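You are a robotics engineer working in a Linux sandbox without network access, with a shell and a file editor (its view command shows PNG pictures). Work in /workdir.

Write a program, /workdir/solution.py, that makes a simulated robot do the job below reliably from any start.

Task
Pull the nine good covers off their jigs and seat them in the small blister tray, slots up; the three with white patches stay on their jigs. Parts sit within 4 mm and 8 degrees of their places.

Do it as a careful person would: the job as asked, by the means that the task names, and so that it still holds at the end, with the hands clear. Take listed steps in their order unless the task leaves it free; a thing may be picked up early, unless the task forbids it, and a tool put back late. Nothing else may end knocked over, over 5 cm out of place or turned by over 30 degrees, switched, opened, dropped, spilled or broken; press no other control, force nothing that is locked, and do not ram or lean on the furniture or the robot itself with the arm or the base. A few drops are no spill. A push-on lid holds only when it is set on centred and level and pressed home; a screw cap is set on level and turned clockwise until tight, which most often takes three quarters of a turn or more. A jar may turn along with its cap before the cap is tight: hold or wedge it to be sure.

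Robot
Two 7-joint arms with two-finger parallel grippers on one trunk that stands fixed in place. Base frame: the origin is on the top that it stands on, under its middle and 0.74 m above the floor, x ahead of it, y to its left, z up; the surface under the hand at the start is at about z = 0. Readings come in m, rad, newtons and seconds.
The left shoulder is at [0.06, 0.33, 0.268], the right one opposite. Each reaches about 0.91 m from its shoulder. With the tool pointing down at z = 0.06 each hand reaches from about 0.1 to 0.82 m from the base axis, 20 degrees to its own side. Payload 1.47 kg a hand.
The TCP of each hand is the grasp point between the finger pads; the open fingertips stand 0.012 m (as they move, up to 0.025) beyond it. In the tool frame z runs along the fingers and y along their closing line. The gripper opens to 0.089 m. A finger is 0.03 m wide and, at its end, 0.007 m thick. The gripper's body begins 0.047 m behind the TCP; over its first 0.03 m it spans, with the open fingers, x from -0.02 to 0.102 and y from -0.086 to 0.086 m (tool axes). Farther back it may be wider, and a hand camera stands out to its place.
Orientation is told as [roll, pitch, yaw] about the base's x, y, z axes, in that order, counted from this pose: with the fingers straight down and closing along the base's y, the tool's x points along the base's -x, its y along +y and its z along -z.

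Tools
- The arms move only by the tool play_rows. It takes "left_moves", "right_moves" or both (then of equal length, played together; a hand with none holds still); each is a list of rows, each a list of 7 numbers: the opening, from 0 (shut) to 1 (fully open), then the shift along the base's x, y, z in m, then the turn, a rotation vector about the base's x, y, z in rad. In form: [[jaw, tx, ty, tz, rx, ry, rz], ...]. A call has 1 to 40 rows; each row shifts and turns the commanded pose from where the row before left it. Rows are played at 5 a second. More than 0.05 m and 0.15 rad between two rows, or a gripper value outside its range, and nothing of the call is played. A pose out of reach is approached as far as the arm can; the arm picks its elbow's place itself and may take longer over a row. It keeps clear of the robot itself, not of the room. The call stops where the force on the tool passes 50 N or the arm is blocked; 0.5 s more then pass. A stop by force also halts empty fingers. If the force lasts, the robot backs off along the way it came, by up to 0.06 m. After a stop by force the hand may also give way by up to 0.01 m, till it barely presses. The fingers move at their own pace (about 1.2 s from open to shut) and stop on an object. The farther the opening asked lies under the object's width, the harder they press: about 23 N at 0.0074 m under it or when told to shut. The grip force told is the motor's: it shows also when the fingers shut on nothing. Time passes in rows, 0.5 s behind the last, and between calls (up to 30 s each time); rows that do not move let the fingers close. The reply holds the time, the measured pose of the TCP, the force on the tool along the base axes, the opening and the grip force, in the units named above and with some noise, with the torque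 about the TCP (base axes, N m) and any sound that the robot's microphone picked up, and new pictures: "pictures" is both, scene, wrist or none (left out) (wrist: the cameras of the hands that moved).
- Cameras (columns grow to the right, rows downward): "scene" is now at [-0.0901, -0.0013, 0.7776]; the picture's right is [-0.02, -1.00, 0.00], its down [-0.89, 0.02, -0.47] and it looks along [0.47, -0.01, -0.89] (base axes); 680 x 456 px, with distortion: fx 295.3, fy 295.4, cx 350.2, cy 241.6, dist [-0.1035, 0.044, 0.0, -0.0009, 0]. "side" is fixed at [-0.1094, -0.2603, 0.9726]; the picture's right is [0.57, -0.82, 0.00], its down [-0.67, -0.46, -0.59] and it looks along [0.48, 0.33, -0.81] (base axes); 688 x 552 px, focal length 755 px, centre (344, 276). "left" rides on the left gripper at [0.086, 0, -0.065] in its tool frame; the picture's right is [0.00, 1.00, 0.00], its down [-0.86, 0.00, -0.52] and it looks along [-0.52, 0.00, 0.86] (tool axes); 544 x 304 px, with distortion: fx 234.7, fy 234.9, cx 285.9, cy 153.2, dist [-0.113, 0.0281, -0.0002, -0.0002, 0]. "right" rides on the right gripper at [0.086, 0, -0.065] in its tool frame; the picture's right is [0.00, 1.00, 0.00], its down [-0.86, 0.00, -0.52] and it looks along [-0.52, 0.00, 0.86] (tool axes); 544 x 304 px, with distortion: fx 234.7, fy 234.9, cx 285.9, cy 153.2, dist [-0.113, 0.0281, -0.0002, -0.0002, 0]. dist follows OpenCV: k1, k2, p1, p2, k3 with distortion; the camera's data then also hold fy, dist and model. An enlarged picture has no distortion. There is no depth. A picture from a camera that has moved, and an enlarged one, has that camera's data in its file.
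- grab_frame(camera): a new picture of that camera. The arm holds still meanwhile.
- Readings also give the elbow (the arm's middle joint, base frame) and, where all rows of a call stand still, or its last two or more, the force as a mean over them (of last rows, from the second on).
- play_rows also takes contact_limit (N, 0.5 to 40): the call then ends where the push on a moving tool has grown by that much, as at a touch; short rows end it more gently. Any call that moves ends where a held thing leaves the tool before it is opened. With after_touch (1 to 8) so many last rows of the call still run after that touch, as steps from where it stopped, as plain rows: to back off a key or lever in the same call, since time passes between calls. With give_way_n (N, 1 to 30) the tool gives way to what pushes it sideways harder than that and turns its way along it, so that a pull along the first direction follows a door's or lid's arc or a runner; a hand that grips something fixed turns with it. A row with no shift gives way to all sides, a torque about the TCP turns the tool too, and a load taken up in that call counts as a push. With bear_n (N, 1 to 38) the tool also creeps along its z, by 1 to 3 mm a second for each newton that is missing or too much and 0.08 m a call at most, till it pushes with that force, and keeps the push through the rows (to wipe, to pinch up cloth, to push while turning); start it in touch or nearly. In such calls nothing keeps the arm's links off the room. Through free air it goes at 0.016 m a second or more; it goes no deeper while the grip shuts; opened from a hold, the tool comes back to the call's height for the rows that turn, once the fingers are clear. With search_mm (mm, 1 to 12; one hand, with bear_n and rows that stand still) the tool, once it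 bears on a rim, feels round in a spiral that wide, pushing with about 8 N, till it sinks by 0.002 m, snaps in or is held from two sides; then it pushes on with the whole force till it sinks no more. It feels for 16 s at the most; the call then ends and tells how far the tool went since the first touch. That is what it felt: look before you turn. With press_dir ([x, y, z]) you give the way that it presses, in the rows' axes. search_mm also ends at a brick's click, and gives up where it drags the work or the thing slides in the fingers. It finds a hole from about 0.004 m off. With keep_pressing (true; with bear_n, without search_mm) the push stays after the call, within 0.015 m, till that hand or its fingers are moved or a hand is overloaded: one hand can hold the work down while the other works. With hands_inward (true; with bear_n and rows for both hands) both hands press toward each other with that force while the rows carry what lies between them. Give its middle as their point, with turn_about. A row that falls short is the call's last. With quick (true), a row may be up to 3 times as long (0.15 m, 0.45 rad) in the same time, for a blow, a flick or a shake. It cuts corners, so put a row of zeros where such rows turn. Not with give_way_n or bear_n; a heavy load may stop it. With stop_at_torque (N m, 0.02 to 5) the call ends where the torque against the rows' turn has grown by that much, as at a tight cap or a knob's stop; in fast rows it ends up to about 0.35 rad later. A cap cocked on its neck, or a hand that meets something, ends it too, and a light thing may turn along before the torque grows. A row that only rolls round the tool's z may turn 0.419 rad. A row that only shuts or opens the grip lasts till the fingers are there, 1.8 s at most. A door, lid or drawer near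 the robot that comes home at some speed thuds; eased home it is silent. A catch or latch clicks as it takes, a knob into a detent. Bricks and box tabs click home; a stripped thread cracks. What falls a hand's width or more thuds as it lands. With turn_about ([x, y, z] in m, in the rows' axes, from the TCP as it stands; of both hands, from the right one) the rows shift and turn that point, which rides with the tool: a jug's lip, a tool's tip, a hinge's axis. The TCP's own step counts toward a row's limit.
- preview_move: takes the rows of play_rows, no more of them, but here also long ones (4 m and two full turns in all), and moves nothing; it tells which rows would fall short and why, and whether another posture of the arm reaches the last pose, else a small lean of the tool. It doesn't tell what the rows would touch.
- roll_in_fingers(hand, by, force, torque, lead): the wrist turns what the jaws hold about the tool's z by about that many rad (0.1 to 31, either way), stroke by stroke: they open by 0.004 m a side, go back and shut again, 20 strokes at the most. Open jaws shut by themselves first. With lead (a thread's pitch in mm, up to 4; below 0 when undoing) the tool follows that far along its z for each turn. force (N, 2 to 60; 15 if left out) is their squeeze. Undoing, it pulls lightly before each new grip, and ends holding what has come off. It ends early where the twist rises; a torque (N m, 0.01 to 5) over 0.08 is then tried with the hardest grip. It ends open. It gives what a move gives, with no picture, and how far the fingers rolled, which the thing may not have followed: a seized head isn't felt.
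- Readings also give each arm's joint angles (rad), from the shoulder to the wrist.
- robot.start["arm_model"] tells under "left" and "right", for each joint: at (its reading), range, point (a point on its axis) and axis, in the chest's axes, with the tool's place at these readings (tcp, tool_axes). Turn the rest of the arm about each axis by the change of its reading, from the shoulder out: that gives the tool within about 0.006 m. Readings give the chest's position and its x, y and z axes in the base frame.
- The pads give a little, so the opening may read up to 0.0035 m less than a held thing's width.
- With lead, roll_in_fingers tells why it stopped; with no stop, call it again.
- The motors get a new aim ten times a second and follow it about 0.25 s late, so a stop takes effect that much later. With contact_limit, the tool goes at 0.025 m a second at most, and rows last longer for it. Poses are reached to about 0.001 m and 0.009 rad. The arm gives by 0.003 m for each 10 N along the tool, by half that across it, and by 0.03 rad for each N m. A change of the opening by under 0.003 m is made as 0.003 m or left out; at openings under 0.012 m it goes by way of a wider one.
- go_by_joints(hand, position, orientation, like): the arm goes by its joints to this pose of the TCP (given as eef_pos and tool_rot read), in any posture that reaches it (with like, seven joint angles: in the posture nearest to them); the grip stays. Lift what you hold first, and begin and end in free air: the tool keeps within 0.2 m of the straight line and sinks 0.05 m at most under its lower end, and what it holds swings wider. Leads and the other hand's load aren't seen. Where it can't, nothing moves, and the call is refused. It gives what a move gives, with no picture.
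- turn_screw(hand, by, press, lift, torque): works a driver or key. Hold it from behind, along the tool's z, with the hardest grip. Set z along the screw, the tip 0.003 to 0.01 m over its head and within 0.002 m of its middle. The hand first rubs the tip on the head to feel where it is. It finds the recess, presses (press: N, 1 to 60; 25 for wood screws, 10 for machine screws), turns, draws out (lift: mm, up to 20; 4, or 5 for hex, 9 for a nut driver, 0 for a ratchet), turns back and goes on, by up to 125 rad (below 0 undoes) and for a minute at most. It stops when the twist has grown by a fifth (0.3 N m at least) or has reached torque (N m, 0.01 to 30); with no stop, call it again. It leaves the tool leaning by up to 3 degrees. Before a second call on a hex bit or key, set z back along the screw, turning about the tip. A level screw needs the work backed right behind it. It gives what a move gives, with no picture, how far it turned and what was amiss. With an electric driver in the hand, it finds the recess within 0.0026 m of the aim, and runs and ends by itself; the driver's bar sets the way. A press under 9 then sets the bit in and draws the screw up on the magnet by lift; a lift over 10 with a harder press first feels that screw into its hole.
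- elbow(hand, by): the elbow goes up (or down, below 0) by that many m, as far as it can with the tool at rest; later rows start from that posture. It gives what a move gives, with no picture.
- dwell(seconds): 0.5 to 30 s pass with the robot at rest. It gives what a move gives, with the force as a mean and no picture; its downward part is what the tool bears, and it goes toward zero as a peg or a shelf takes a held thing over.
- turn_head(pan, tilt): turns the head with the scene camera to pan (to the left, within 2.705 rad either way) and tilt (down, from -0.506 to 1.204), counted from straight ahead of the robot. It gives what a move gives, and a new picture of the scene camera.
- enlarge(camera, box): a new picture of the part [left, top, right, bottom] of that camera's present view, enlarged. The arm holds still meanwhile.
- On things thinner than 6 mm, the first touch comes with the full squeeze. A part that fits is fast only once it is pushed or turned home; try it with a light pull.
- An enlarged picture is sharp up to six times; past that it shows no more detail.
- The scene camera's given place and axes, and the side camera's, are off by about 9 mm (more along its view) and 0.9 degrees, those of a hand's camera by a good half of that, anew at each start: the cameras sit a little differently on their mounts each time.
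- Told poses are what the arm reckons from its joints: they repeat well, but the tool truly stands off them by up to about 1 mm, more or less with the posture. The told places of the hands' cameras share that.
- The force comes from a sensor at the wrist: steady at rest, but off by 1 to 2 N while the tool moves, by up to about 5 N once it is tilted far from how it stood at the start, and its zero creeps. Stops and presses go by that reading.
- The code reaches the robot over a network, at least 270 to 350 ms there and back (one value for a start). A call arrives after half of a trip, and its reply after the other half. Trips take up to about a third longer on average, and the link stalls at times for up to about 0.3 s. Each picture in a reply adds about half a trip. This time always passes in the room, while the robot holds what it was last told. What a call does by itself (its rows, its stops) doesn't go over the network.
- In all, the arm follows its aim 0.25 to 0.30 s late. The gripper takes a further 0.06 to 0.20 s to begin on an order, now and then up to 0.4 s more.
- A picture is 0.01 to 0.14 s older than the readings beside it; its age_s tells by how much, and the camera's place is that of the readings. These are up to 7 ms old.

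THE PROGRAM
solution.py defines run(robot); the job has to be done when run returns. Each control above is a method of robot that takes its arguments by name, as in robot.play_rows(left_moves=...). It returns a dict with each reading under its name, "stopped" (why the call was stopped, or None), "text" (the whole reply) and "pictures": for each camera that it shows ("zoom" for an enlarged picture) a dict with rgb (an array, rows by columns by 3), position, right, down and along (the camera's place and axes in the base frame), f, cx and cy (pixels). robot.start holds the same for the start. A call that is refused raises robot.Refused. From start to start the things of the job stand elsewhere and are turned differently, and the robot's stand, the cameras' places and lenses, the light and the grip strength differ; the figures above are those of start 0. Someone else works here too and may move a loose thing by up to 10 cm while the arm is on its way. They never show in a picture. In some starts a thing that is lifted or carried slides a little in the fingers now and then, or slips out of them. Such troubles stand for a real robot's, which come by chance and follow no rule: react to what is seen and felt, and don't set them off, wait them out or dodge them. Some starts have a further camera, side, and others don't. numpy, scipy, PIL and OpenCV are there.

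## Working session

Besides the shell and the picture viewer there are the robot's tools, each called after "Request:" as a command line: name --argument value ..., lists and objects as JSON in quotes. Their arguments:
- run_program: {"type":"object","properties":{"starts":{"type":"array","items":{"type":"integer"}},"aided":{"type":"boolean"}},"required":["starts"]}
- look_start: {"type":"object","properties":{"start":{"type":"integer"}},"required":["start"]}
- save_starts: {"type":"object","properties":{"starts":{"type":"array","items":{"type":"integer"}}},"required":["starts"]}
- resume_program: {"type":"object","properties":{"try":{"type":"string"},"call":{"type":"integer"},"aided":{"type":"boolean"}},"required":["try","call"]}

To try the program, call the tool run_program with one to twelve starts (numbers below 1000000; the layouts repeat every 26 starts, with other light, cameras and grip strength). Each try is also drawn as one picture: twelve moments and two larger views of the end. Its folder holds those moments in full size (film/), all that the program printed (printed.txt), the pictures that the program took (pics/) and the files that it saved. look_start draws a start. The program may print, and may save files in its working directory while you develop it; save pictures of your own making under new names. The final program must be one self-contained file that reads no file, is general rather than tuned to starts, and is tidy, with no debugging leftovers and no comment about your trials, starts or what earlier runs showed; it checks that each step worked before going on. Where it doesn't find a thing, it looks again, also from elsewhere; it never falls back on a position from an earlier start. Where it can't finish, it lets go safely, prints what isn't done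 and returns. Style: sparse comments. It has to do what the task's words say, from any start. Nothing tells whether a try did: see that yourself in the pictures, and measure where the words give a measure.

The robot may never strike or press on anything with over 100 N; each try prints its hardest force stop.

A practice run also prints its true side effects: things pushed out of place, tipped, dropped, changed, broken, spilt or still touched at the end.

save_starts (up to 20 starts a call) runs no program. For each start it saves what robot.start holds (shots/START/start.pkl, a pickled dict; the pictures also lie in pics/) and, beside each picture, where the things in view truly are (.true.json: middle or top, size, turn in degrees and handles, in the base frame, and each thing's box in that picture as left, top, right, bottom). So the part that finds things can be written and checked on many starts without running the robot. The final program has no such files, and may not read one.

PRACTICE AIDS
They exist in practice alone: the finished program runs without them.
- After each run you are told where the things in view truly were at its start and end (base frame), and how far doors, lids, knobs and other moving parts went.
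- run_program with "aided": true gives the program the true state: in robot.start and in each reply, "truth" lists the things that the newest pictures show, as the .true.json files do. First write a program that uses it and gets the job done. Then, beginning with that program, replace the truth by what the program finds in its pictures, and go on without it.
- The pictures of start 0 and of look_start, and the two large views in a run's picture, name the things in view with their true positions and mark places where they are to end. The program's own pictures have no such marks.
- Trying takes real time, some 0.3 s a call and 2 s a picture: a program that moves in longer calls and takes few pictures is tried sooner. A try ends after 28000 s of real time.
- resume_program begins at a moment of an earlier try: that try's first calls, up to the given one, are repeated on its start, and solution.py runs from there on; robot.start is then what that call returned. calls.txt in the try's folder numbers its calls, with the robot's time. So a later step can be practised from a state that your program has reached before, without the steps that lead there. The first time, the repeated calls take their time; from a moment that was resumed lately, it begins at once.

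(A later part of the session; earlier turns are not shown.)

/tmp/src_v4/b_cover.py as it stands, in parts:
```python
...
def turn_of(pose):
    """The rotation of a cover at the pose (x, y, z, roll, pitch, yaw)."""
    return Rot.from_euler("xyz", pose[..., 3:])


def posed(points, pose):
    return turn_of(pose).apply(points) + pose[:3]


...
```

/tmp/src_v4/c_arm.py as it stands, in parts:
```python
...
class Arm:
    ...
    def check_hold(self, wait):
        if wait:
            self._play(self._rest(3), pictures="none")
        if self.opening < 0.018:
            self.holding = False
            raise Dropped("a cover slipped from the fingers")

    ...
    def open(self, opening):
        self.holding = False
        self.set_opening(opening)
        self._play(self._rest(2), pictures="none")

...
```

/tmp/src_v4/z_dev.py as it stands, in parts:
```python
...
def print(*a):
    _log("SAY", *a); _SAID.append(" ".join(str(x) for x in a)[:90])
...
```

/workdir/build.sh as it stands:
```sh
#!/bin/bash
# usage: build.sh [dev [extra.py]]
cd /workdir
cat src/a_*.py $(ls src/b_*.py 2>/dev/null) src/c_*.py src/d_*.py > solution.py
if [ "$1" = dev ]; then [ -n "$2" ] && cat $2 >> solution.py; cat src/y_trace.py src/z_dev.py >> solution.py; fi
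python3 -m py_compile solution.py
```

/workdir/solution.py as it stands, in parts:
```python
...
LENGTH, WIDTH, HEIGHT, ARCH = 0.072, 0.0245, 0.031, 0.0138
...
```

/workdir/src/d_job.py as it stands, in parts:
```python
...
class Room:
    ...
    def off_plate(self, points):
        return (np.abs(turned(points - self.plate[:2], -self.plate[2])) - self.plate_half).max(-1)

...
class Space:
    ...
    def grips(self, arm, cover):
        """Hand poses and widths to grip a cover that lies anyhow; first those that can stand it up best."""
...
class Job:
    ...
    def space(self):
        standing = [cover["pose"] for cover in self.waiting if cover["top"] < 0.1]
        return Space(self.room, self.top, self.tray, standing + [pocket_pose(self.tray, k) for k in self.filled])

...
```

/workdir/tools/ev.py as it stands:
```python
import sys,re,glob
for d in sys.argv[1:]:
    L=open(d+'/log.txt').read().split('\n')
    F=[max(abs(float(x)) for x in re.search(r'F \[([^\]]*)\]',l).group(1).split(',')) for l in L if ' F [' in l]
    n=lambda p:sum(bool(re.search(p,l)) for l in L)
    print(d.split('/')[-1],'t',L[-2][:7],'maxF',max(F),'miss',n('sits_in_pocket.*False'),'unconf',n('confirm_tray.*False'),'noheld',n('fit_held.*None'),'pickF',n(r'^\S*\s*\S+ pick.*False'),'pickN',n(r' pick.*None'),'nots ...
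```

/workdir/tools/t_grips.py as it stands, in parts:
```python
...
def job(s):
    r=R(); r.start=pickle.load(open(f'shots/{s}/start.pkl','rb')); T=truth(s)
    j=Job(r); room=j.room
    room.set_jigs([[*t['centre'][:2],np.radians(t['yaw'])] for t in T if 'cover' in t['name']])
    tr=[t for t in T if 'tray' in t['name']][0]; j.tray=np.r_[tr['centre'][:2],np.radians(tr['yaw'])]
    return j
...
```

Request:
run_program --starts '[108,109,110,111,112,113,114,115,116,117,118,119]' --aided false

```text
start 108: the program ran to its end; ended at 309 s after 170 calls; force stops 0; side effects: none; picture: runs/018_start108/film.png
truly, at the start (base frame, m): small blister tray middle [0.23, -0.115, 0.008], turned -93.0 degrees; good cover middle [0.38, 0.27, 0.124], turned -76.0 degrees; good cover middle [0.38, 0.094, 0.124], turned -85.0 degrees; good cover middle [0.38, 0.006, 0.124], turned -59.0 degrees; good cover middle [0.38, -0.17, 0.124], turned -117.0 degrees; good cover middle [0.46, 0.27, 0.124], turned -108.0 degrees; good cover middle [0.46, 0.182, 0.124], turned -82.0 degrees; good cover middle [0.46, 0.094, 0.124], turned -64.0 degrees; good cover middle [0.46, -0.082, 0.124], turned -120.0 degrees; good cover middle [0.46, -0.17, 0.124], turned -73.0 degrees; patchy cover middle [0.38, 0.182, 0.124], turned -112.0 degrees; trial jig middle [0.38, 0.094, 0.086], turned -85.0 degrees; trial jig middle [0.38, 0.182, 0.086], turned -112.0 degrees; trial jig middle [0.46, 0.094, 0.086], turned -64.0 degrees; trial jig middle [0.38, 0.006, 0.086], turned -59.0 degrees; trial jig middle [0.46, 0.182, 0.086], turned -82.0 degrees
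truly, at the end (base frame, m): small blister tray middle [0.231, -0.118, 0.008], turned -93.0 degrees; good cover middle [0.189, -0.116, 0.02], turned -93.0 degrees; good cover middle [0.232, -0.119, 0.02], turned -93.0 degrees; good cover middle [0.274, -0.121, 0.02], turned -93.0 degrees; good cover middle [0.269, -0.201, 0.02], turned -93.0 degrees; good cover middle [0.193, -0.035, 0.02], turned -93.0 degrees; good cover middle [0.184, -0.197, 0.02], turned -93.0 degrees; good cover middle [0.235, -0.037, 0.02], turned -93.0 degrees; good cover middle [0.278, -0.039, 0.02], turned -93.0 degrees; good cover middle [0.227, -0.2, 0.02], turned -93.0 degrees; patchy cover middle [0.46, 0.006, 0.124], turned -96.0 degrees; trial jig middle [0.38, 0.094, 0.086], turned -85.0 degrees; trial jig middle [0.38, 0.006, 0.086], turned -59.0 degrees; trial jig middle [0.46, 0.094, 0.086], turned -64.0 degrees; trial jig middle [0.46, 0.006, 0.086], turned -96.0 degrees; patchy cover middle [0.38, 0.182, 0.124], turned -112.0 degrees
Done: all 9 good covers are seated in the tray

start 109: the program ran to its end; ended at 290 s after 161 calls; force stops 0; side effects: none; picture: runs/018_start109/film.png
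truly, at the start (base frame, m): small blister tray middle [0.192, -0.047, 0.008], turned -124.0 degrees; good cover middle [0.38, 0.27, 0.124], turned -76.0 degrees; good cover middle [0.38, 0.094, 0.124], turned -85.0 degrees; good cover middle [0.38, 0.006, 0.124], turned -59.0 degrees; good cover middle [0.38, -0.17, 0.124], turned -117.0 degrees; good cover middle [0.46, 0.27, 0.124], turned -108.0 degrees; good cover middle [0.46, 0.182, 0.124], turned -82.0 degrees; good cover middle [0.46, 0.094, 0.124], turned -64.0 degrees; good cover middle [0.46, -0.082, 0.124], turned -120.0 degrees; good cover middle [0.46, -0.17, 0.124], turned -73.0 degrees; trial jig middle [0.38, -0.17, 0.086], turned -117.0 degrees; patchy cover middle [0.38, -0.082, 0.124], turned -99.0 degrees; patchy cover middle [0.38, 0.182, 0.124], turned -112.0 degrees; trial jig middle [0.38, -0.082, 0.086], turned -99.0 degrees; trial jig middle [0.38, 0.182, 0.086], turned -112.0 degrees; trial jig middle [0.46, -0.17, 0.086], turned -73.0 degrees
truly, at the end (base frame, m): small blister tray middle [0.192, -0.049, 0.008], turned -124.0 degrees; good cover middle [0.158, -0.026, 0.02], turned -124.0 degrees; good cover middle [0.273, -0.005, 0.02], turned -124.0 degrees; good cover middle [0.183, -0.14, 0.02], turned -124.0 degrees; good cover middle [0.227, -0.072, 0.02], turned -124.0 degrees; good cover middle [0.203, 0.042, 0.02], turned -123.0 degrees; good cover middle [0.112, -0.094, 0.02], turned -123.0 degrees; good cover middle [0.238, 0.018, 0.02], turned -124.0 degrees; good cover middle [0.148, -0.118, 0.02], turned -124.0 degrees; good cover middle [0.193, -0.05, 0.02], turned -124.0 degrees; patchy cover middle [0.46, 0.006, 0.124], turned -96.0 degrees; trial jig middle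 [0.38, 0.094, 0.086], turned -85.0 degrees; trial jig middle [0.46, 0.094, 0.086], turned -64.0 degrees; trial jig middle [0.38, 0.006, 0.086], turned -59.0 degrees; trial jig middle [0.46, 0.006, 0.086], turned -96.0 degrees; patchy cover middle [0.38, 0.182, 0.124], turned -112.0 degrees
Done: all 9 good covers are seated in the tray

start 110: the program ran to its end; ended at 368 s after 216 calls; force stops 0; side effects: none; picture: runs/018_start110/film.png
truly, at the start (base frame, m): small blister tray middle [0.192, -0.12, 0.008], turned -108.0 degrees; good cover middle [0.33, 0.07, 0.124], turned -76.0 degrees; good cover middle [0.33, -0.106, 0.124], turned -85.0 degrees; good cover middle [0.33, -0.194, 0.124], turned -59.0 degrees; good cover middle [0.33, -0.37, 0.124], turned -117.0 degrees; good cover middle [0.41, 0.07, 0.124], turned -108.0 degrees; good cover middle [0.41, -0.018, 0.124], turned -82.0 degrees; good cover middle [0.41, -0.106, 0.124], turned -64.0 degrees; good cover middle [0.41, -0.282, 0.124], turned -120.0 degrees; good cover middle [0.41, -0.37, 0.124], turned -73.0 degrees; trial jig middle [0.41, -0.106, 0.086], turned -64.0 degrees; trial jig middle [0.41, -0.018, 0.086], turned -82.0 degrees; patchy cover middle [0.41, -0.194, 0.124], turned -96.0 degrees; trial jig middle [0.41, -0.194, 0.086], turned -96.0 degrees; trial jig middle [0.33, -0.106, 0.086], turned -85.0 degrees; patchy cover middle [0.33, -0.018, 0.124], turned -112.0 degrees
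truly, at the end (base frame, m): small blister tray middle [0.195, -0.115, 0.008], turned -109.0 degrees; good cover middle [0.209, -0.204, 0.02], turned -109.0 degrees; good cover middle [0.196, -0.116, 0.02], turned -109.0 degrees; good cover middle [0.235, -0.129, 0.02], turned -109.0 degrees; good cover middle [0.157, -0.1, 0.02], turned -109.0 degrees; good cover middle [0.223, -0.038, 0.02], turned -109.0 degrees; good cover middle [0.262, -0.052, 0.02], turned -109.0 degrees; good cover middle [0.169, -0.191, 0.02], turned -110.0 degrees; good cover middle [0.129, -0.176, 0.02], turned -109.0 degrees; good cover middle [0.183, -0.024, 0.02], turned -109.0 degrees; patchy cover middle [0.41, -0.194, 0.124], turned -96.0 degrees; trial jig middle [0.41, -0.106, 0.086], turned -64.0 degrees; trial jig middle [0.33, -0.106, 0.086], turned -85.0 degrees; trial jig middle [0.33, -0.194, 0.086], turned -59.0 degrees; trial jig middle [0.41, -0.194, 0.086], turned -96.0 degrees; patchy cover middle [0.33, -0.018, 0.124], turned -112.0 degrees
Done: all 9 good covers are seated in the tray

start 111: the program ran to its end; ended at 337 s after 187 calls; force stops 0; side effects: none; picture: runs/018_start111/film.png
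truly, at the start (base frame, m): small blister tray middle [0.216, 0.059, 0.008], turned -87.0 degrees; good cover middle [0.38, 0.27, 0.124], turned -76.0 degrees; good cover middle [0.38, 0.094, 0.124], turned -85.0 degrees; good cover middle [0.38, 0.006, 0.124], turned -59.0 degrees; good cover middle [0.38, -0.17, 0.124], turned -117.0 degrees; good cover middle [0.46, 0.27, 0.124], turned -108.0 degrees; good cover middle [0.46, 0.182, 0.124], turned -82.0 degrees; good cover middle [0.46, 0.094, 0.124], turned -64.0 degrees; good cover middle [0.46, -0.082, 0.124], turned -120.0 degrees; good cover middle [0.46, -0.17, 0.124], turned -73.0 degrees; patchy cover middle [0.38, 0.182, 0.124], turned -112.0 degrees; trial jig middle [0.38, 0.27, 0.086], turned -76.0 degrees; trial jig middle [0.38, 0.182, 0.086], turned -112.0 degrees; trial jig middle [0.46, 0.27, 0.086], turned -108.0 degrees; trial jig middle [0.46, 0.182, 0.086], turned -82.0 degrees; trial jig middle [0.38, 0.094, 0.086], turned -85.0 degrees
truly, at the end (base frame, m): small blister tray middle [0.216, 0.05, 0.008], turned -87.0 degrees; good cover middle [0.222, -0.031, 0.02], turned -87.0 degrees; good cover middle [0.217, 0.049, 0.02], turned -87.0 degrees; good cover middle [0.263, -0.029, 0.02], turned -87.0 degrees; good cover middle [0.254, 0.133, 0.02], turned -87.0 degrees; good cover middle [0.169, 0.128, 0.02], turned -87.0 degrees; good cover middle [0.179, -0.033, 0.02], turned -87.0 degrees; good cover middle [0.258, 0.052, 0.02], turned -87.0 degrees; good cover middle [0.212, 0.131, 0.02], turned -87.0 degrees; good cover middle [0.174, 0.047, 0.02], turned -87.0 degrees; patchy cover middle [0.46, 0.006, 0.124], turned -96.0 degrees; trial jig middle [0.38, 0.094, 0.086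], turned -85.0 degrees; trial jig middle [0.38, 0.006, 0.086], turned -59.0 degrees; trial jig middle [0.46, 0.094, 0.086], turned -64.0 degrees; trial jig middle [0.46, 0.006, 0.086], turned -96.0 degrees; patchy cover middle [0.38, 0.182, 0.124], turned -112.0 degrees
a cover slipped from the fingers | the left arm was stopped in row 3 (left hand): the held thing left the tool; the commanded | Done: all 9 good covers are seated in the tray

start 112: the program ran to its end; ended at 309 s after 175 calls; force stops 0; side effects: none; picture: runs/018_start112/film.png
truly, at the start (base frame, m): small blister tray middle [0.19, 0.006, 0.008], turned -102.0 degrees; good cover middle [0.33, 0.22, 0.124], turned -76.0 degrees; good cover middle [0.33, 0.044, 0.124], turned -85.0 degrees; good cover middle [0.33, -0.044, 0.124], turned -59.0 degrees; good cover middle [0.33, -0.22, 0.124], turned -117.0 degrees; good cover middle [0.41, 0.22, 0.124], turned -108.0 degrees; good cover middle [0.41, 0.132, 0.124], turned -82.0 degrees; good cover middle [0.41, 0.044, 0.124], turned -64.0 degrees; good cover middle [0.41, -0.132, 0.124], turned -120.0 degrees; good cover middle [0.41, -0.22, 0.124], turned -73.0 degrees; patchy cover middle [0.33, 0.132, 0.124], turned -112.0 degrees; trial jig middle [0.33, 0.132, 0.086], turned -112.0 degrees; trial jig middle [0.41, 0.132, 0.086], turned -82.0 degrees; patchy cover middle [0.33, -0.132, 0.124], turned -99.0 degrees; trial jig middle [0.33, 0.22, 0.086], turned -76.0 degrees; trial jig middle [0.41, 0.22, 0.086], turned -108.0 degrees
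truly, at the end (base frame, m): small blister tray middle [0.171, 0.007, 0.008], turned -103.0 degrees; good cover middle [0.231, 0.077, 0.02], turned -103.0 degrees; good cover middle [0.172, 0.006, 0.02], turned -103.0 degrees; good cover middle [0.195, -0.082, 0.02], turned -103.0 degrees; good cover middle [0.113, -0.062, 0.02], turned -103.0 degrees; good cover middle [0.131, 0.015, 0.02], turned -103.0 degrees; good cover middle [0.154, -0.072, 0.02], turned -103.0 degrees; good cover middle [0.212, -0.002, 0.02], turned -103.0 degrees; good cover middle [0.189, 0.086, 0.02], turned -102.0 degrees; good cover middle [0.148, 0.096, 0.02], turned -103.0 degrees; patchy cover middle [0.41, -0.044, 0.124], turned -96.0 degrees; trial jig middle [0.33, -0.044, 0.086], turned -59.0 degrees; trial jig middle [0.33, 0.044, 0.086], turned -85.0 degrees; trial jig middle [0.41, -0.044, 0.086], turned -96.0 degrees; trial jig middle [0.41, 0.044, 0.086], turned -64.0 degrees; patchy cover middle [0.33, -0.132, 0.124], turned -99.0 degrees
Done: all 9 good covers are seated in the tray

start 113: the program ran to its end; ended at 720 s after 392 calls; force stops 0; side effects: none; picture: runs/018_start113/film.png
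truly, at the start (base frame, m): small blister tray middle [0.24, 0.023, 0.008], turned -87.0 degrees; good cover middle [0.38, 0.27, 0.124], turned -76.0 degrees; good cover middle [0.38, 0.094, 0.124], turned -85.0 degrees; good cover middle [0.38, 0.006, 0.124], turned -59.0 degrees; good cover middle [0.38, -0.17, 0.124], turned -117.0 degrees; good cover middle [0.46, 0.27, 0.124], turned -108.0 degrees; good cover middle [0.46, 0.182, 0.124], turned -82.0 degrees; good cover middle [0.46, 0.094, 0.124], turned -64.0 degrees; good cover middle [0.46, -0.082, 0.124], turned -120.0 degrees; good cover middle [0.46, -0.17, 0.124], turned -73.0 degrees; patchy cover middle [0.38, -0.082, 0.124], turned -99.0 degrees; trial jig middle [0.38, -0.082, 0.086], turned -99.0 degrees; trial jig middle [0.38, -0.17, 0.086], turned -117.0 degrees; patchy cover middle [0.38, 0.182, 0.124], turned -112.0 degrees; trial jig middle [0.46, -0.082, 0.086], turned -120.0 degrees; trial jig middle [0.46, -0.17, 0.086], turned -73.0 degrees
truly, at the end (base frame, m): small blister tray middle [0.219, 0.021, 0.008], turned -87.0 degrees; good cover middle [0.216, 0.102, 0.02], turned -87.0 degrees; good cover middle [0.221, 0.021, 0.02], turned -87.0 degrees; good cover middle [0.173, 0.099, 0.02], turned -87.0 degrees; good cover middle [0.267, -0.058, 0.02], turned -87.0 degrees; good cover middle [0.178, 0.019, 0.02], turned -87.0 degrees; good cover middle [0.225, -0.06, 0.02], turned -87.0 degrees; good cover middle [0.262, 0.024, 0.02], turned -87.0 degrees; good cover middle [0.257, 0.104, 0.02], turned -87.0 degrees; good cover middle [0.182, -0.062, 0.02], turned -87.0 degrees; patchy cover middle [0.46, 0.006, 0.124], turned -96.0 degrees; trial jig middle [0.38, 0.094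, 0.086], turned -85.0 degrees; trial jig middle [0.38, 0.006, 0.086], turned -59.0 degrees; trial jig middle [0.46, 0.094, 0.086], turned -64.0 degrees; trial jig middle [0.46, 0.006, 0.086], turned -96.0 degrees; patchy cover middle [0.38, 0.182, 0.124], turned -112.0 degrees
a cover slipped from the fingers | a cover slipped from the fingers | Done: all 9 good covers are seated in the tray

start 114: the program ran to its end; ended at 346 s after 206 calls; force stops 0; side effects: none; picture: runs/018_start114/film.png
truly, at the start (base frame, m): small blister tray middle [0.224, 0.107, 0.008], turned 122.0 degrees; good cover middle [0.38, 0.27, 0.124], turned -76.0 degrees; good cover middle [0.38, 0.094, 0.124], turned -85.0 degrees; good cover middle [0.38, 0.006, 0.124], turned -59.0 degrees; good cover middle [0.38, -0.17, 0.124], turned -117.0 degrees; good cover middle [0.46, 0.27, 0.124], turned -108.0 degrees; good cover middle [0.46, 0.182, 0.124], turned -82.0 degrees; good cover middle [0.46, 0.094, 0.124], turned -64.0 degrees; good cover middle [0.46, -0.082, 0.124], turned -120.0 degrees; good cover middle [0.46, -0.17, 0.124], turned -73.0 degrees; patchy cover middle [0.38, 0.182, 0.124], turned -112.0 degrees; patchy cover middle [0.38, -0.082, 0.124], turned -99.0 degrees; trial jig middle [0.38, 0.182, 0.086], turned -112.0 degrees; trial jig middle [0.38, 0.094, 0.086], turned -85.0 degrees; trial jig middle [0.38, -0.082, 0.086], turned -99.0 degrees; trial jig middle [0.38, -0.17, 0.086], turned -117.0 degrees
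truly, at the end (base frame, m): small blister tray middle [0.226, 0.102, 0.008], turned 122.0 degrees; good cover middle [0.184, 0.171, 0.02], turned -58.0 degrees; good cover middle [0.226, 0.104, 0.02], turned -58.0 degrees; good cover middle [0.304, 0.055, 0.02], turned -59.0 degrees; good cover middle [0.22, 0.193, 0.02], turned -58.0 degrees; good cover middle [0.148, 0.149, 0.02], turned -58.0 degrees; good cover middle [0.232, 0.011, 0.02], turned -59.0 degrees; good cover middle [0.262, 0.124, 0.02], turned -59.0 degrees; good cover middle [0.268, 0.034, 0.02], turned -59.0 degrees; good cover middle [0.191, 0.08, 0.02], turned -59.0 degrees; patchy cover middle [0.46, 0.006, 0.124], turned -96.0 degrees; trial jig middle [0.38, 0.094, 0.086], turned -85.0 degrees; trial jig middle [0.46, 0.094, 0.086], turned -64.0 degrees; trial jig middle [0.38, 0.006, 0.086], turned -59.0 degrees; trial jig middle [0.46, 0.006, 0.086], turned -96.0 degrees; patchy cover middle [0.38, 0.182, 0.124], turned -112.0 degrees
Done: all 9 good covers are seated in the tray

start 115: the program ran to its end; ended at 335 s after 196 calls; force stops 0; side effects: none; picture: runs/018_start115/film.png
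truly, at the start (base frame, m): small blister tray middle [0.196, -0.072, 0.008], turned -81.0 degrees; good cover middle [0.33, 0.12, 0.124], turned -76.0 degrees; good cover middle [0.33, -0.056, 0.124], turned -85.0 degrees; good cover middle [0.33, -0.144, 0.124], turned -59.0 degrees; good cover middle [0.33, -0.32, 0.124], turned -117.0 degrees; good cover middle [0.41, 0.12, 0.124], turned -108.0 degrees; good cover middle [0.41, 0.032, 0.124], turned -82.0 degrees; good cover middle [0.41, -0.056, 0.124], turned -64.0 degrees; good cover middle [0.41, -0.232, 0.124], turned -120.0 degrees; good cover middle [0.41, -0.32, 0.124], turned -73.0 degrees; trial jig middle [0.41, -0.32, 0.086], turned -73.0 degrees; trial jig middle [0.33, -0.32, 0.086], turned -117.0 degrees; trial jig middle [0.41, -0.056, 0.086], turned -64.0 degrees; trial jig middle [0.41, 0.032, 0.086], turned -82.0 degrees; trial jig middle [0.41, -0.232, 0.086], turned -120.0 degrees; patchy cover middle [0.33, -0.232, 0.124], turned -99.0 degrees
truly, at the end (base frame, m): small blister tray middle [0.198, -0.069, 0.008], turned -80.0 degrees; good cover middle [0.24, -0.062, 0.02], turned -80.0 degrees; good cover middle [0.199, -0.07, 0.02], turned -80.0 degrees; good cover middle [0.254, -0.141, 0.02], turned -80.0 degrees; good cover middle [0.156, -0.076, 0.02], turned -80.0 degrees; good cover middle [0.184, 0.01, 0.02], turned -80.0 degrees; good cover middle [0.212, -0.148, 0.02], turned -80.0 degrees; good cover middle [0.225, 0.018, 0.02], turned -80.0 degrees; good cover middle [0.171, -0.156, 0.02], turned -80.0 degrees; good cover middle [0.142, 0.003, 0.02], turned -80.0 degrees; patchy cover middle [0.41, -0.144, 0.124], turned -96.0 degrees; trial jig middle [0.33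, -0.056, 0.086], turned -85.0 degrees; trial jig middle [0.33, -0.144, 0.086], turned -59.0 degrees; trial jig middle [0.41, -0.056, 0.086], turned -64.0 degrees; trial jig middle [0.41, -0.144, 0.086], turned -96.0 degrees; patchy cover middle [0.33, 0.032, 0.124], turned -112.0 degrees
Done: all 9 good covers are seated in the tray

start 116: the program ran to its end; ended at 360 s after 203 calls; force stops 0; side effects: none; picture: runs/018_start116/film.png
truly, at the start (base frame, m): small blister tray middle [0.262, 0.073, 0.008], turned -92.0 degrees; good cover middle [0.38, 0.27, 0.124], turned -76.0 degrees; good cover middle [0.38, 0.094, 0.124], turned -85.0 degrees; good cover middle [0.38, 0.006, 0.124], turned -59.0 degrees; good cover middle [0.38, -0.17, 0.124], turned -117.0 degrees; good cover middle [0.46, 0.27, 0.124], turned -108.0 degrees; good cover middle [0.46, 0.182, 0.124], turned -82.0 degrees; good cover middle [0.46, 0.094, 0.124], turned -64.0 degrees; good cover middle [0.46, -0.082, 0.124], turned -120.0 degrees; good cover middle [0.46, -0.17, 0.124], turned -73.0 degrees; patchy cover middle [0.38, 0.182, 0.124], turned -112.0 degrees; trial jig middle [0.38, 0.182, 0.086], turned -112.0 degrees; patchy cover middle [0.38, -0.082, 0.124], turned -99.0 degrees; trial jig middle [0.38, 0.27, 0.086], turned -76.0 degrees; trial jig middle [0.38, -0.082, 0.086], turned -99.0 degrees; trial jig middle [0.38, 0.094, 0.086], turned -85.0 degrees
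truly, at the end (base frame, m): small blister tray middle [0.263, 0.07, 0.008], turned -93.0 degrees; good cover middle [0.218, -0.009, 0.02], turned -93.0 degrees; good cover middle [0.263, 0.071, 0.02], turned -93.0 degrees; good cover middle [0.301, -0.012, 0.02], turned -93.0 degrees; good cover middle [0.308, 0.148, 0.02], turned -92.0 degrees; good cover middle [0.225, 0.152, 0.02], turned -92.0 degrees; good cover middle [0.267, 0.15, 0.02], turned -92.0 degrees; good cover middle [0.305, 0.067, 0.02], turned -92.0 degrees; good cover middle [0.26, -0.011, 0.02], turned -93.0 degrees; good cover middle [0.221, 0.071, 0.02], turned -93.0 degrees; patchy cover middle [0.46, 0.006, 0.124], turned -96.0 degrees; trial jig middle [0.38, 0.094, 0.086], turned -85.0 degrees; trial jig middle [0.46, 0.094, 0.086], turned -64.0 degrees; trial jig middle [0.38, 0.006, 0.086], turned -59.0 degrees; trial jig middle [0.46, 0.006, 0.086], turned -96.0 degrees; patchy cover middle [0.38, 0.182, 0.124], turned -112.0 degrees
Done: all 9 good covers are seated in the tray

start 117: the program ran to its end; ended at 303 s after 164 calls; force stops 0; side effects: none; picture: runs/018_start117/film.png
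truly, at the start (base frame, m): small blister tray middle [0.164, -0.005, 0.008], turned -76.0 degrees; good cover middle [0.38, 0.27, 0.124], turned -76.0 degrees; good cover middle [0.38, 0.094, 0.124], turned -85.0 degrees; good cover middle [0.38, 0.006, 0.124], turned -59.0 degrees; good cover middle [0.38, -0.17, 0.124], turned -117.0 degrees; good cover middle [0.46, 0.27, 0.124], turned -108.0 degrees; good cover middle [0.46, 0.182, 0.124], turned -82.0 degrees; good cover middle [0.46, 0.094, 0.124], turned -64.0 degrees; good cover middle [0.46, -0.082, 0.124], turned -120.0 degrees; good cover middle [0.46, -0.17, 0.124], turned -73.0 degrees; patchy cover middle [0.38, 0.182, 0.124], turned -112.0 degrees; trial jig middle [0.38, 0.094, 0.086], turned -85.0 degrees; trial jig middle [0.38, 0.182, 0.086], turned -112.0 degrees; trial jig middle [0.46, 0.094, 0.086], turned -64.0 degrees; trial jig middle [0.46, 0.182, 0.086], turned -82.0 degrees; trial jig middle [0.38, 0.006, 0.086], turned -59.0 degrees
truly, at the end (base frame, m): small blister tray middle [0.165, -0.007, 0.008], turned -76.0 degrees; good cover middle [0.124, -0.018, 0.02], turned -77.0 degrees; good cover middle [0.206, 0.002, 0.02], turned -76.0 degrees; good cover middle [0.226, -0.077, 0.02], turned -77.0 degrees; good cover middle [0.187, 0.081, 0.02], turned -76.0 degrees; good cover middle [0.106, 0.061, 0.02], turned -76.0 degrees; good cover middle [0.144, -0.097, 0.02], turned -76.0 degrees; good cover middle [0.166, -0.008, 0.02], turned -77.0 degrees; good cover middle [0.185, -0.087, 0.02], turned -77.0 degrees; good cover middle [0.147, 0.071, 0.02], turned -76.0 degrees; patchy cover middle [0.46, 0.006, 0.124], turned -96.0 degrees; trial jig middle [0.38, 0.094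, 0.086], turned -85.0 degrees; trial jig middle [0.38, 0.006, 0.086], turned -59.0 degrees; trial jig middle [0.46, 0.094, 0.086], turned -64.0 degrees; trial jig middle [0.46, 0.006, 0.086], turned -96.0 degrees; patchy cover middle [0.38, 0.182, 0.124], turned -112.0 degrees
Done: all 9 good covers are seated in the tray

start 118: the program ran to its end; ended at 295 s after 167 calls; force stops 0; side effects: none; picture: runs/018_start118/film.png
truly, at the start (base frame, m): small blister tray middle [0.215, 0.042, 0.008], turned -110.0 degrees; good cover middle [0.38, 0.27, 0.124], turned -76.0 degrees; good cover middle [0.38, 0.094, 0.124], turned -85.0 degrees; good cover middle [0.38, 0.006, 0.124], turned -59.0 degrees; good cover middle [0.38, -0.17, 0.124], turned -117.0 degrees; good cover middle [0.46, 0.27, 0.124], turned -108.0 degrees; good cover middle [0.46, 0.182, 0.124], turned -82.0 degrees; good cover middle [0.46, 0.094, 0.124], turned -64.0 degrees; good cover middle [0.46, -0.082, 0.124], turned -120.0 degrees; good cover middle [0.46, -0.17, 0.124], turned -73.0 degrees; patchy cover middle [0.38, 0.182, 0.124], turned -112.0 degrees; trial jig middle [0.38, 0.182, 0.086], turned -112.0 degrees; trial jig middle [0.38, 0.094, 0.086], turned -85.0 degrees; trial jig middle [0.46, 0.182, 0.086], turned -82.0 degrees; trial jig middle [0.46, 0.094, 0.086], turned -64.0 degrees; trial jig middle [0.38, 0.27, 0.086], turned -76.0 degrees
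truly, at the end (base frame, m): small blister tray middle [0.215, 0.041, 0.008], turned -110.0 degrees; good cover middle [0.244, 0.116, 0.02], turned -110.0 degrees; good cover middle [0.255, 0.026, 0.02], turned -111.0 degrees; good cover middle [0.226, -0.051, 0.02], turned -111.0 degrees; good cover middle [0.187, -0.035, 0.02], turned -110.0 degrees; good cover middle [0.204, 0.132, 0.02], turned -111.0 degrees; good cover middle [0.148, -0.02, 0.02], turned -110.0 degrees; good cover middle [0.283, 0.102, 0.02], turned -111.0 degrees; good cover middle [0.216, 0.041, 0.02], turned -110.0 degrees; good cover middle [0.176, 0.055, 0.02], turned -111.0 degrees; patchy cover middle [0.46, 0.006, 0.124], turned -96.0 degrees; trial jig middle [0.38, 0.006, 0.086], turned -59.0 degrees; trial jig middle [0.38, 0.094, 0.086], turned -85.0 degrees; trial jig middle [0.46, 0.006, 0.086], turned -96.0 degrees; trial jig middle [0.46, 0.094, 0.086], turned -64.0 degrees; patchy cover middle [0.38, -0.082, 0.124], turned -99.0 degrees
Done: all 9 good covers are seated in the tray

start 119: the program ran to its end; ended at 323 s after 189 calls; force stops 0; side effects: none; picture: runs/018_start119/film.png
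truly, at the start (base frame, m): small blister tray middle [0.268, 0.001, 0.008], turned -97.0 degrees; good cover middle [0.38, 0.27, 0.124], turned -76.0 degrees; good cover middle [0.38, 0.094, 0.124], turned -85.0 degrees; good cover middle [0.38, 0.006, 0.124], turned -59.0 degrees; good cover middle [0.38, -0.17, 0.124], turned -117.0 degrees; good cover middle [0.46, 0.27, 0.124], turned -108.0 degrees; good cover middle [0.46, 0.182, 0.124], turned -82.0 degrees; good cover middle [0.46, 0.094, 0.124], turned -64.0 degrees; good cover middle [0.46, -0.082, 0.124], turned -120.0 degrees; good cover middle [0.46, -0.17, 0.124], turned -73.0 degrees; patchy cover middle [0.38, 0.182, 0.124], turned -112.0 degrees; patchy cover middle [0.38, -0.082, 0.124], turned -99.0 degrees; trial jig middle [0.38, -0.17, 0.086], turned -117.0 degrees; trial jig middle [0.38, 0.182, 0.086], turned -112.0 degrees; trial jig middle [0.38, 0.094, 0.086], turned -85.0 degrees; trial jig middle [0.38, -0.082, 0.086], turned -99.0 degrees
truly, at the end (base frame, m): small blister tray middle [0.268, -0.003, 0.008], turned -97.0 degrees; good cover middle [0.227, 0.003, 0.02], turned -97.0 degrees; good cover middle [0.3, -0.089, 0.02], turned -98.0 degrees; good cover middle [0.27, -0.002, 0.02], turned -97.0 degrees; good cover middle [0.311, -0.009, 0.02], turned -98.0 degrees; good cover middle [0.237, 0.082, 0.02], turned -97.0 degrees; good cover middle [0.216, -0.077, 0.02], turned -98.0 degrees; good cover middle [0.258, -0.083, 0.02], turned -98.0 degrees; good cover middle [0.321, 0.072, 0.02], turned -97.0 degrees; good cover middle [0.279, 0.078, 0.02], turned -97.0 degrees; patchy cover middle [0.46, 0.006, 0.124], turned -96.0 degrees; trial jig middle [0.38, 0.094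, 0.086], turned -85.0 degrees; trial jig middle [0.46, 0.094, 0.086], turned -64.0 degrees; trial jig middle [0.38, 0.006, 0.086], turned -59.0 degrees; trial jig middle [0.46, 0.006, 0.086], turned -96.0 degrees; patchy cover middle [0.38, 0.182, 0.124], turned -112.0 degrees
Done: all 9 good covers are seated in the tray
```

```bash
cd /workdir && python3 tools/ev.py runs/018* | cut -c1-150; t=$(grep "SAY a cover" runs/018_start111/log.txt | head -1 | awk '{print $1}'); awk -v t=$t '$1>=t-14 && $1<=t+35' runs/018_start111/log.txt | cut -c1-190
```

```text
018_start108 t   308.4 maxF 1.5 miss 0 unconf 0 noheld 0 pickF 0 pickN 0 notseated 5 slide 0 prevfail 0 raised 0 thud 0 | 
018_start109 t   289.6 maxF 1.9 miss 0 unconf 0 noheld 0 pickF 0 pickN 0 notseated 2 slide 0 prevfail 0 raised 0 thud 0 | 
018_start110 t   368.1 maxF 2.2 miss 1 unconf 0 noheld 0 pickF 0 pickN 0 notseated 4 slide 2 prevfail 0 raised 0 thud 0 | 
018_start111 t   336.9 maxF 2.0 miss 0 unconf 0 noheld 0 pickF 0 pickN 0 notseated 2 slide 1 prevfail 0 raised 2 thud 0 | SAY a cover slipped from the
018_start112 t   308.4 maxF 3.1 miss 0 unconf 0 noheld 0 pickF 0 pickN 0 notseated 2 slide 1 prevfail 0 raised 0 thud 0 | 
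018_start113 t   720.1 maxF 3.9 miss 0 unconf 0 noheld 0 pickF 0 pickN 0 notseated 2 slide 1 prevfail 49 raised 4 thud 2 | SAY a cover slipped from th
018_start114 t   346.0 maxF 2.4 miss 0 unconf 0 noheld 0 pickF 0 pickN 0 notseated 10 slide 2 prevfail 0 raised 0 thud 0 | 
018_start115 t   334.7 maxF 2.6 miss 0 unconf 0 noheld 0 pickF 0 pickN 0 notseated 4 slide 2 prevfail 0 raised 0 thud 0 | 
018_start116 t   360.0 maxF 1.8 miss 1 unconf 0 noheld 0 pickF 0 pickN 0 notseated 4 slide 2 prevfail 0 raised 0 thud 0 | 
018_start117 t   302.2 maxF 2.1 miss 0 unconf 0 noheld 0 pickF 0 pickN 0 notseated 2 slide 0 prevfail 0 raised 0 thud 0 | 
018_start118 t   295.1 maxF 2.6 miss 0 unconf 0 noheld 0 pickF 0 pickN 0 notseated 2 slide 0 prevfail 0 raised 0 thud 0 | 
018_start119 t   323.0 maxF 1.3 miss 0 unconf 0 noheld 0 pickF 0 pickN 0 notseated 4 slide 2 prevfail 0 raised 0 thud 0 | 
   32.4   #19 l 1 [0.3792, 0.0949, 0.1664] [0.0, 0.0, 1.657] F [0.0, -0.2, 0.1] op 0.0452 J [0.82, -0.17, -0.18, 2.4, -0.04, 0.9, -0.82]  
   34.4   #20 l 5 [0.3797, 0.0941, 0.1445] [0.0, 0.0, 1.648] F [0.1, -0.1, 0.2] op 0.0452 J [0.82, -0.12, -0.18, 2.44, -0.03, 0.83, -0.83]  
   36.3   #21 l 2 [0.3798, 0.094, 0.1448] [-0.002, 0.0, 1.649] F [0.4, 0.0, 0.4] op 0.0248 J [0.82, -0.13, -0.18, 2.44, -0.03, 0.83, -0.83]  
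   36.3 pick([0.3798 0.0944 1.6537], 0.1392) -> True
   38.4   #22 l 6 [0.3797, 0.0936, 0.1788] [0.005, 0.005, 1.647] F [0.0, -0.2, -0.2] op 0.0248 J [0.82, -0.18, -0.18, 2.38, -0.03, 0.94, -0.83]   heard: pop
   41.8   #24 l 11 [0.2148, 0.059, 0.0894] [-0.004, 0.0, 1.629] F [0.2, 0.1, 0.0] op 0.0248 J [0.98, -0.28, 0.08, 2.78, 0.03, 0.64, -0.48] PIC 
   41.8 choose_pocket() -> (4, [ 0.2153  0.0584  0.0406  1.6246 -0.    ])
   41.8 fit_held(View, [[286.6664 221.0716] [286.4953 261.1024]], 0.0000) -> [ 0.0005  0.0005 -0.0051  0.      0.0168  0.    ]
   41.8 fit_tray(View, [0.2153 0.0584 1.6246], 0.0040) -> ([0.2153 0.0589 1.6246], [0.    0.395])
   41.8 confirm_tray() -> True
   43.2   #25 l 1 [0.2157, 0.0575, 0.0771] [0.0, -0.018, 1.62] F [0.0, -0.1, 0.1] op 0.0248 J [0.97, -0.23, 0.09, 2.77, 0.02, 0.61, -0.48]  
   45.3   #26 l 4 [0.2169, 0.057, 0.0595] [0.0, -0.017, 1.63] F [0.1, 0.0, 2.0] op 0.0 J [0.96, -0.16, 0.09, 2.78, 0.02, 0.54, -0.47]  STOP stopped in row 4 (left hand): the held thing left 
   45.3 seat_cover RAISED Dropped a cover slipped from the fingers
   45.3 SAY a cover slipped from the fingers
   46.9   #28 l 10 [0.216, 0.0582, 0.1177] [0.0, -0.017, 1.628] F [0.2, -0.2, -0.3] op 0.0 J [0.97, -0.35, 0.09, 2.73, 0.03, 0.77, -0.48] PIC STOP stopped in row 3 (left hand): the held thin
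   46.9 fetch_loose RAISED Trouble the left arm was stopped in row 3 (left hand): the held thing left the tool; the commanded pose is now the measured one
   46.9 SAY the left arm was stopped in row 3 (left hand): the held thing left the tool; the commanded pose is now the measured one
   50.0   #30 l 8 [0.2146, 0.0583, 0.2049] [0.0, 0.346, 1.629] F [0.1, 0.0, 0.0] op 0.0 J [1.01, -0.79, -0.06, 2.85, 0.19, 0.79, -0.66] PIC 
   50.0 fit_tray(View, [0.2153 0.0584 1.6246]) -> ([0.2153 0.0584 1.6246], [0.145 0.486])
   55.5   #32 l 20 [0.1147, 0.1173, 0.2046] [-0.002, 0.003, -0.529] F [0.2, -0.2, 0.1] op 0.0888 J [1.58, -0.96, -0.22, 2.82, -0.19, 1.28, -2.16] PIC 
   59.0   #34 l 10 [0.1733, 0.0313, 0.205] [0.005, 0.002, 0.52] F [0.2, -0.2, 0.0] op 0.0888 J [1.35, -0.5, -0.13, 2.57, -0.07, 1.07, -1.36] PIC 
   62.4   #36 l 10 [0.2157, -0.0625, 0.2049] [0.003, -0.004, 1.573] F [0.2, 0.0, -0.1] op 0.0888 J [1.18, -0.13, 0.01, 2.25, 0.0, 1.02, -0.38] PIC 
   65.9   #38 l 10 [0.3218, -0.0037, 0.205] [-0.005, -0.001, 2.618] F [0.2, -0.1, 0.0] op 0.0888 J [0.97, -0.12, -0.06, 2.24, -0.01, 1.02, 0.39] PIC 
   69.3   #40 l 10 [0.3203, 0.1169, 0.2051] [0.0, 0.007, -2.625] F [0.3, -0.2, 0.1] op 0.0888 J [0.79, -0.44, -0.09, 2.53, -0.05, 1.04, 1.25] PIC 
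   72.7   #42 l 10 [0.2166, 0.1773, 0.2051] [0.002, -0.003, -1.573] F [0.2, -0.3, -0.1] op 0.0888 J [0.61, -0.96, 0.14, 2.83, 0.12, 1.27, 2.22] PIC 
   72.7 orange_spot((Sight, Sight, Sight, Sight, Sight, Sight), ()) -> [0.213 0.059 0.02 ]
   72.7 fit_loose((Sight, Sight, Sight, Sight, Sight, Sight), [0.213 0.059 0.02 ]) -> [ 0.2157  0.0595  0.021  -0.001   0.0212  1.6289]
   72.7 find_loose([0.2169 0.057 ]) -> [ 0.2157  0.0595  0.021  -0.001   0.0212  1.6289]
```

```bash
cd /workdir && grep -n "SAY\|thud\|left the tool" runs/018_start113/log.txt | cut -c1-220; python3 tools/rec.py runs/018_start113 | cut -c1-190 | head -70
```

```text
23:   39.3   #24 l 11 [0.2388, 0.0223, 0.1977] [-0.003, 0.007, 1.627] F [-0.2, -0.2, 0.5] op 0.0 J [1.24, -0.36, -0.18, 2.49, -0.08, 1.0, -0.41] PIC STOP stopped in row 7 (left hand): the held thing left the tool; the co
27:   40.9 SAY a cover slipped from the fingers
160:  320.2   #176 l 38 [0.2901, -0.2807, 0.2045] [-0.005, -0.126, 0.344] F [-0.2, 0.2, 0.1] op 0.014 J [1.23, 0.68, 0.04, 1.15, -0.16, 1.31, -1.5]  STOP stopped in row 4 (left hand): the held thing left the tool; the co
164:  321.7 SAY a cover slipped from the fingers
461:  720.1 SAY Done: all 9 good covers are seated in the tray
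22 change_arm() -> None
39  #24 l 11 [0.2388, 0.0223, 0.1977] [-0.003, 0.007, 1.627] F STOP stopped in row 7 (left hand): the held thing left the tool; the commanded pose is now the measured one heard: thud
41 SAY a cover slipped from the fingers
92 fit 11 [0.328, 0.129, 0.015] [206.0, -0.0, 109.0]
120 reach_in([ 0.3189 0.1261 0.0344 0.3355 -0.7 ]) -> True
127 grip_loose -> None
148 reach_in([ 0.24 -0.24 0.025 1.8767 1.1 ]) -> True
154 put_down() -> None
210 fit 10 [0.259, -0.31, 0.012] [268.0, -0.0, 16.0]
233 reach_in([ 0.258 -0.3053 0.0253 1.8511 0.95 ]) -> True
243 grip_loose -> None
287 fit 6 [0.303, -0.355, 0.012] [270.0, -0.0, 85.0]
311 reach_in([ 0.3032 -0.355 0.0254 -0.0802 -0.25 ]) -> True
318 grip_loose -> None
320  #176 l 38 [0.2901, -0.2807, 0.2045] [-0.005, -0.126, 0.344 STOP stopped in row 4 (left hand): the held thing left the tool; the commanded pose is now the measured one heard: thud
322 reach_in RAISED Dropped a cover slipped from the fingers
322 put_down RAISED Dropped a cover slipped from the fingers
322 SAY a cover slipped from the fingers
354 fit 6 [0.314, -0.315, 0.016] [0.0, -0.0, 93.0]
382 reach_in([ 0.3134 -0.3099 0.029 1.6314 0.05 ]) -> True
388 grip_loose -> None
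404 reach_in([0.36 0.44 0.0292 1.9222 0.05 ]) -> True
410 put_down() -> None
435 fit 5 [0.36, 0.434, 0.016] [-0.0, 0.0, 111.0]
465 sits_in_pocket(4) -> True
506 sits_in_pocket(0) -> True
533 sits_in_pocket(1) -> True
560 sits_in_pocket(2) -> True
588 sits_in_pocket(3) -> True
615 sits_in_pocket(5) -> True
642 sits_in_pocket(6) -> True
671 sits_in_pocket(7) -> True
704 sits_in_pocket(8) -> True
720 SAY Done: all 9 good covers are seated in the tray
```

```bash
cd /workdir && for f in $(grep -l "left the tool" runs/0{0,10,11,12}*/log.txt); do echo $f; grep -n -m1 "left the tool" $f | cut -c1-170; n=$(grep -n -m1 "left the tool" $f | cut -d: -f1); head -$n $f | grep -c "heard: pop"; tail -n +$n $f | grep -m1 "TRUE good" | cut -c1-150; done; cat tools/t_grips.py
```

```text
runs/012_start32/log.txt
86:  108.8   #65 r 14 [0.2106, -0.099, 0.2039] [-0.005, 0.004, -1.798] F [0.4, 0.0, 0.5] op 0.0 J [0.91, -0.68, 0.07, 2.7, 0.06, 1.12, -0.4] PIC STOP stopped in row 8 (ri
2
  108.8       TRUE good cover [0.289, -0.021, 0.015] -90.0 tilt 136 [-0.004, 0.035]
runs/012_start37/log.txt
108:  142.2   #80 r 12 [0.2083, -0.0157, 0.1685] [0.001, -0.003, -1.416] F [0.0, 0.4, 0.0] op 0.0 J [0.86, -0.35, 0.26, 2.56, 0.11, 0.92, -0.68] PIC STOP stopped in row 9
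3
  142.2       TRUE good cover [0.288, 0.013, 0.012] -90.0 tilt 90 [0.0, 0.025]
import sys,pickle,json,glob,time
exec(open('tools/t_plan.py').read().split('for s in range')[0].replace("open('solution.py').read()","''.join(open('src/'+f).read() for f in ('a_vision.py','b_cover.py','c_arm.py','d_job.py'))"))
def job(s):
    r=R(); r.start=pickle.load(open(f'shots/{s}/start.pkl','rb')); T=truth(s)
    j=Job(r); room=j.room
    room.set_jigs([[*t['centre'][:2],np.radians(t['yaw'])] for t in T if 'cover' in t['name']])
    tr=[t for t in T if 'tray' in t['name']][0]; j.tray=np.r_[tr['centre'][:2],np.radians(tr['yaw'])]
    return j
if __name__=='__main__':
  for s,cov in ((6,[.289,-.021,.015,np.radians(136),0,np.pi/2]),(11,[.288,.013,.0123,-np.pi/2,0,np.pi/2]),(11,[.24,-.25,.0123,-np.pi/2,0,1.])):
    j=job(s); j.arm=j.other; j.filled={4}
    sp=j.space(); t=time.time(); G=sp.grips(j.arm,np.array(cov)); print(s,len(G),time.time()-t,j.room.plate,j.room.plate_half)
    for h,w in G[:5]: print('  ',h,w)
  im=np.dstack([sp.clear*120,j.room.bare*120,np.clip(sp.leeway*2000,0,255)]).astype(np.uint8)[::-1,::-1]
  cv2.imwrite('/tmp/m.png',cv2.resize(im,None,fx=3,fy=3,interpolation=0))
```

```bash
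cd /workdir && cat > tools/t_cov.py <<'EOF'
__name__='x'
exec(open('tools/t_grips.py').read())
j=job(int(sys.argv[1])); sp=j.space(); sp.clear[:]=True
print(j.room.plate,j.room.plate_half)
rng=np.random.default_rng(1); t=time.time()
for x in np.arange(0.33,0.53,0.02):
    res=[]
    for _ in range(10):
        y=rng.uniform(-.15,.27); roll=rng.choice([0,np.pi/2,-np.pi/2,2.4]); yaw=rng.uniform(0,np.pi)
        c=np.array([x,y,0,roll,0,yaw]); base=0.016*(j.room.off_plate(c[:2])<0)
        c[2]=base-turn_of(c).apply(SHELL)[:,2].min()
        if (np.linalg.norm(posed(SHELL,c)[:,None,:2]-j.room.jigs[:,:2],axis=-1)<.009).any(): continue
        res.append(len(sp.grips(j.arm,c))>0)
    print('%.2f'%x,sum(res),len(res),end=' | ')
print(time.time()-t)
EOF
python3 tools/t_cov.py 0
```

```text
[0.42  0.05  1.571] [0.26  0.068]
0.33 10 10 | 0.35 3 6 | 0.37 0 5 | 0.39 0 4 | 0.41 0 8 | 0.43 0 6 | 0.45 0 5 | 0.47 0 3 | 0.49 0 5 | 0.51 0 10 | 205.93162894248962
```

```bash
cd /workdir && ls runs/018_start113/pics | head -20; ls runs/018_start113/pics | wc -l
```

```text
000_left.json
000_left.png
000_right.json
000_right.png
000_scene.json
000_scene.png
000_side.json
000_side.png
001_zoom.json
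001_zoom.png
002_zoom.json
002_zoom.png
007_left.json
007_left.png
009_left.json
009_left.png
012_left.json
012_left.png
014_left.json
014_left.png
196
```

```bash
cd /workdir && python3 - <<'EOF'
p='src/c_arm.py'; s=open(p).read()
a='''            self.holding = False
            raise Dropped'''
assert s.count(a)==1
s=s.replace(a,'''            self.open(WIDTH + 0.004)
            raise Dropped''')
open(p,'w').write(s)
EOF
./build.sh && python3 - <<'EOF'
import ast,re
src=open('/workdir/solution.py').read(); t=ast.parse(src)
names=set()
for n in ast.walk(t):
    if isinstance(n,(ast.FunctionDef,ast.ClassDef)): names.add(n.name)
    if isinstance(n,ast.Name) and isinstance(n.ctx,ast.Store): names.add(n.id)
    if isinstance(n,ast.Attribute) and isinstance(n.ctx,ast.Store): names.add(n.attr)
    if isinstance(n,ast.alias): names.add(n.asname or n.name)
    if isinstance(n,ast.arg): names.add(n.arg)
print([n for n in names if len(re.findall(r'\b'+n+r'\b',src))<2], max(map(len,src.split('\n'))), sum(len(l)>120 for l in src.split('\n')), src.count('\n'))
for f in ast.walk(t):
    if isinstance(f,ast.FunctionDef):
        st={n.id for n in ast.walk(f) if isinstance(n,ast.Name) and isinstance(n.ctx,ast.Store)}|{a.arg for a in f.args.args}
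        ld={n.id for n in ast.walk(f) if isinstance(n,ast.Name) and isinstance(n.ctx,ast.Load)}
        if st-ld-{'_'}: print(f.name,st-ld)
EOF
./build.sh dev
```

```text
[] 141 9 1434
```

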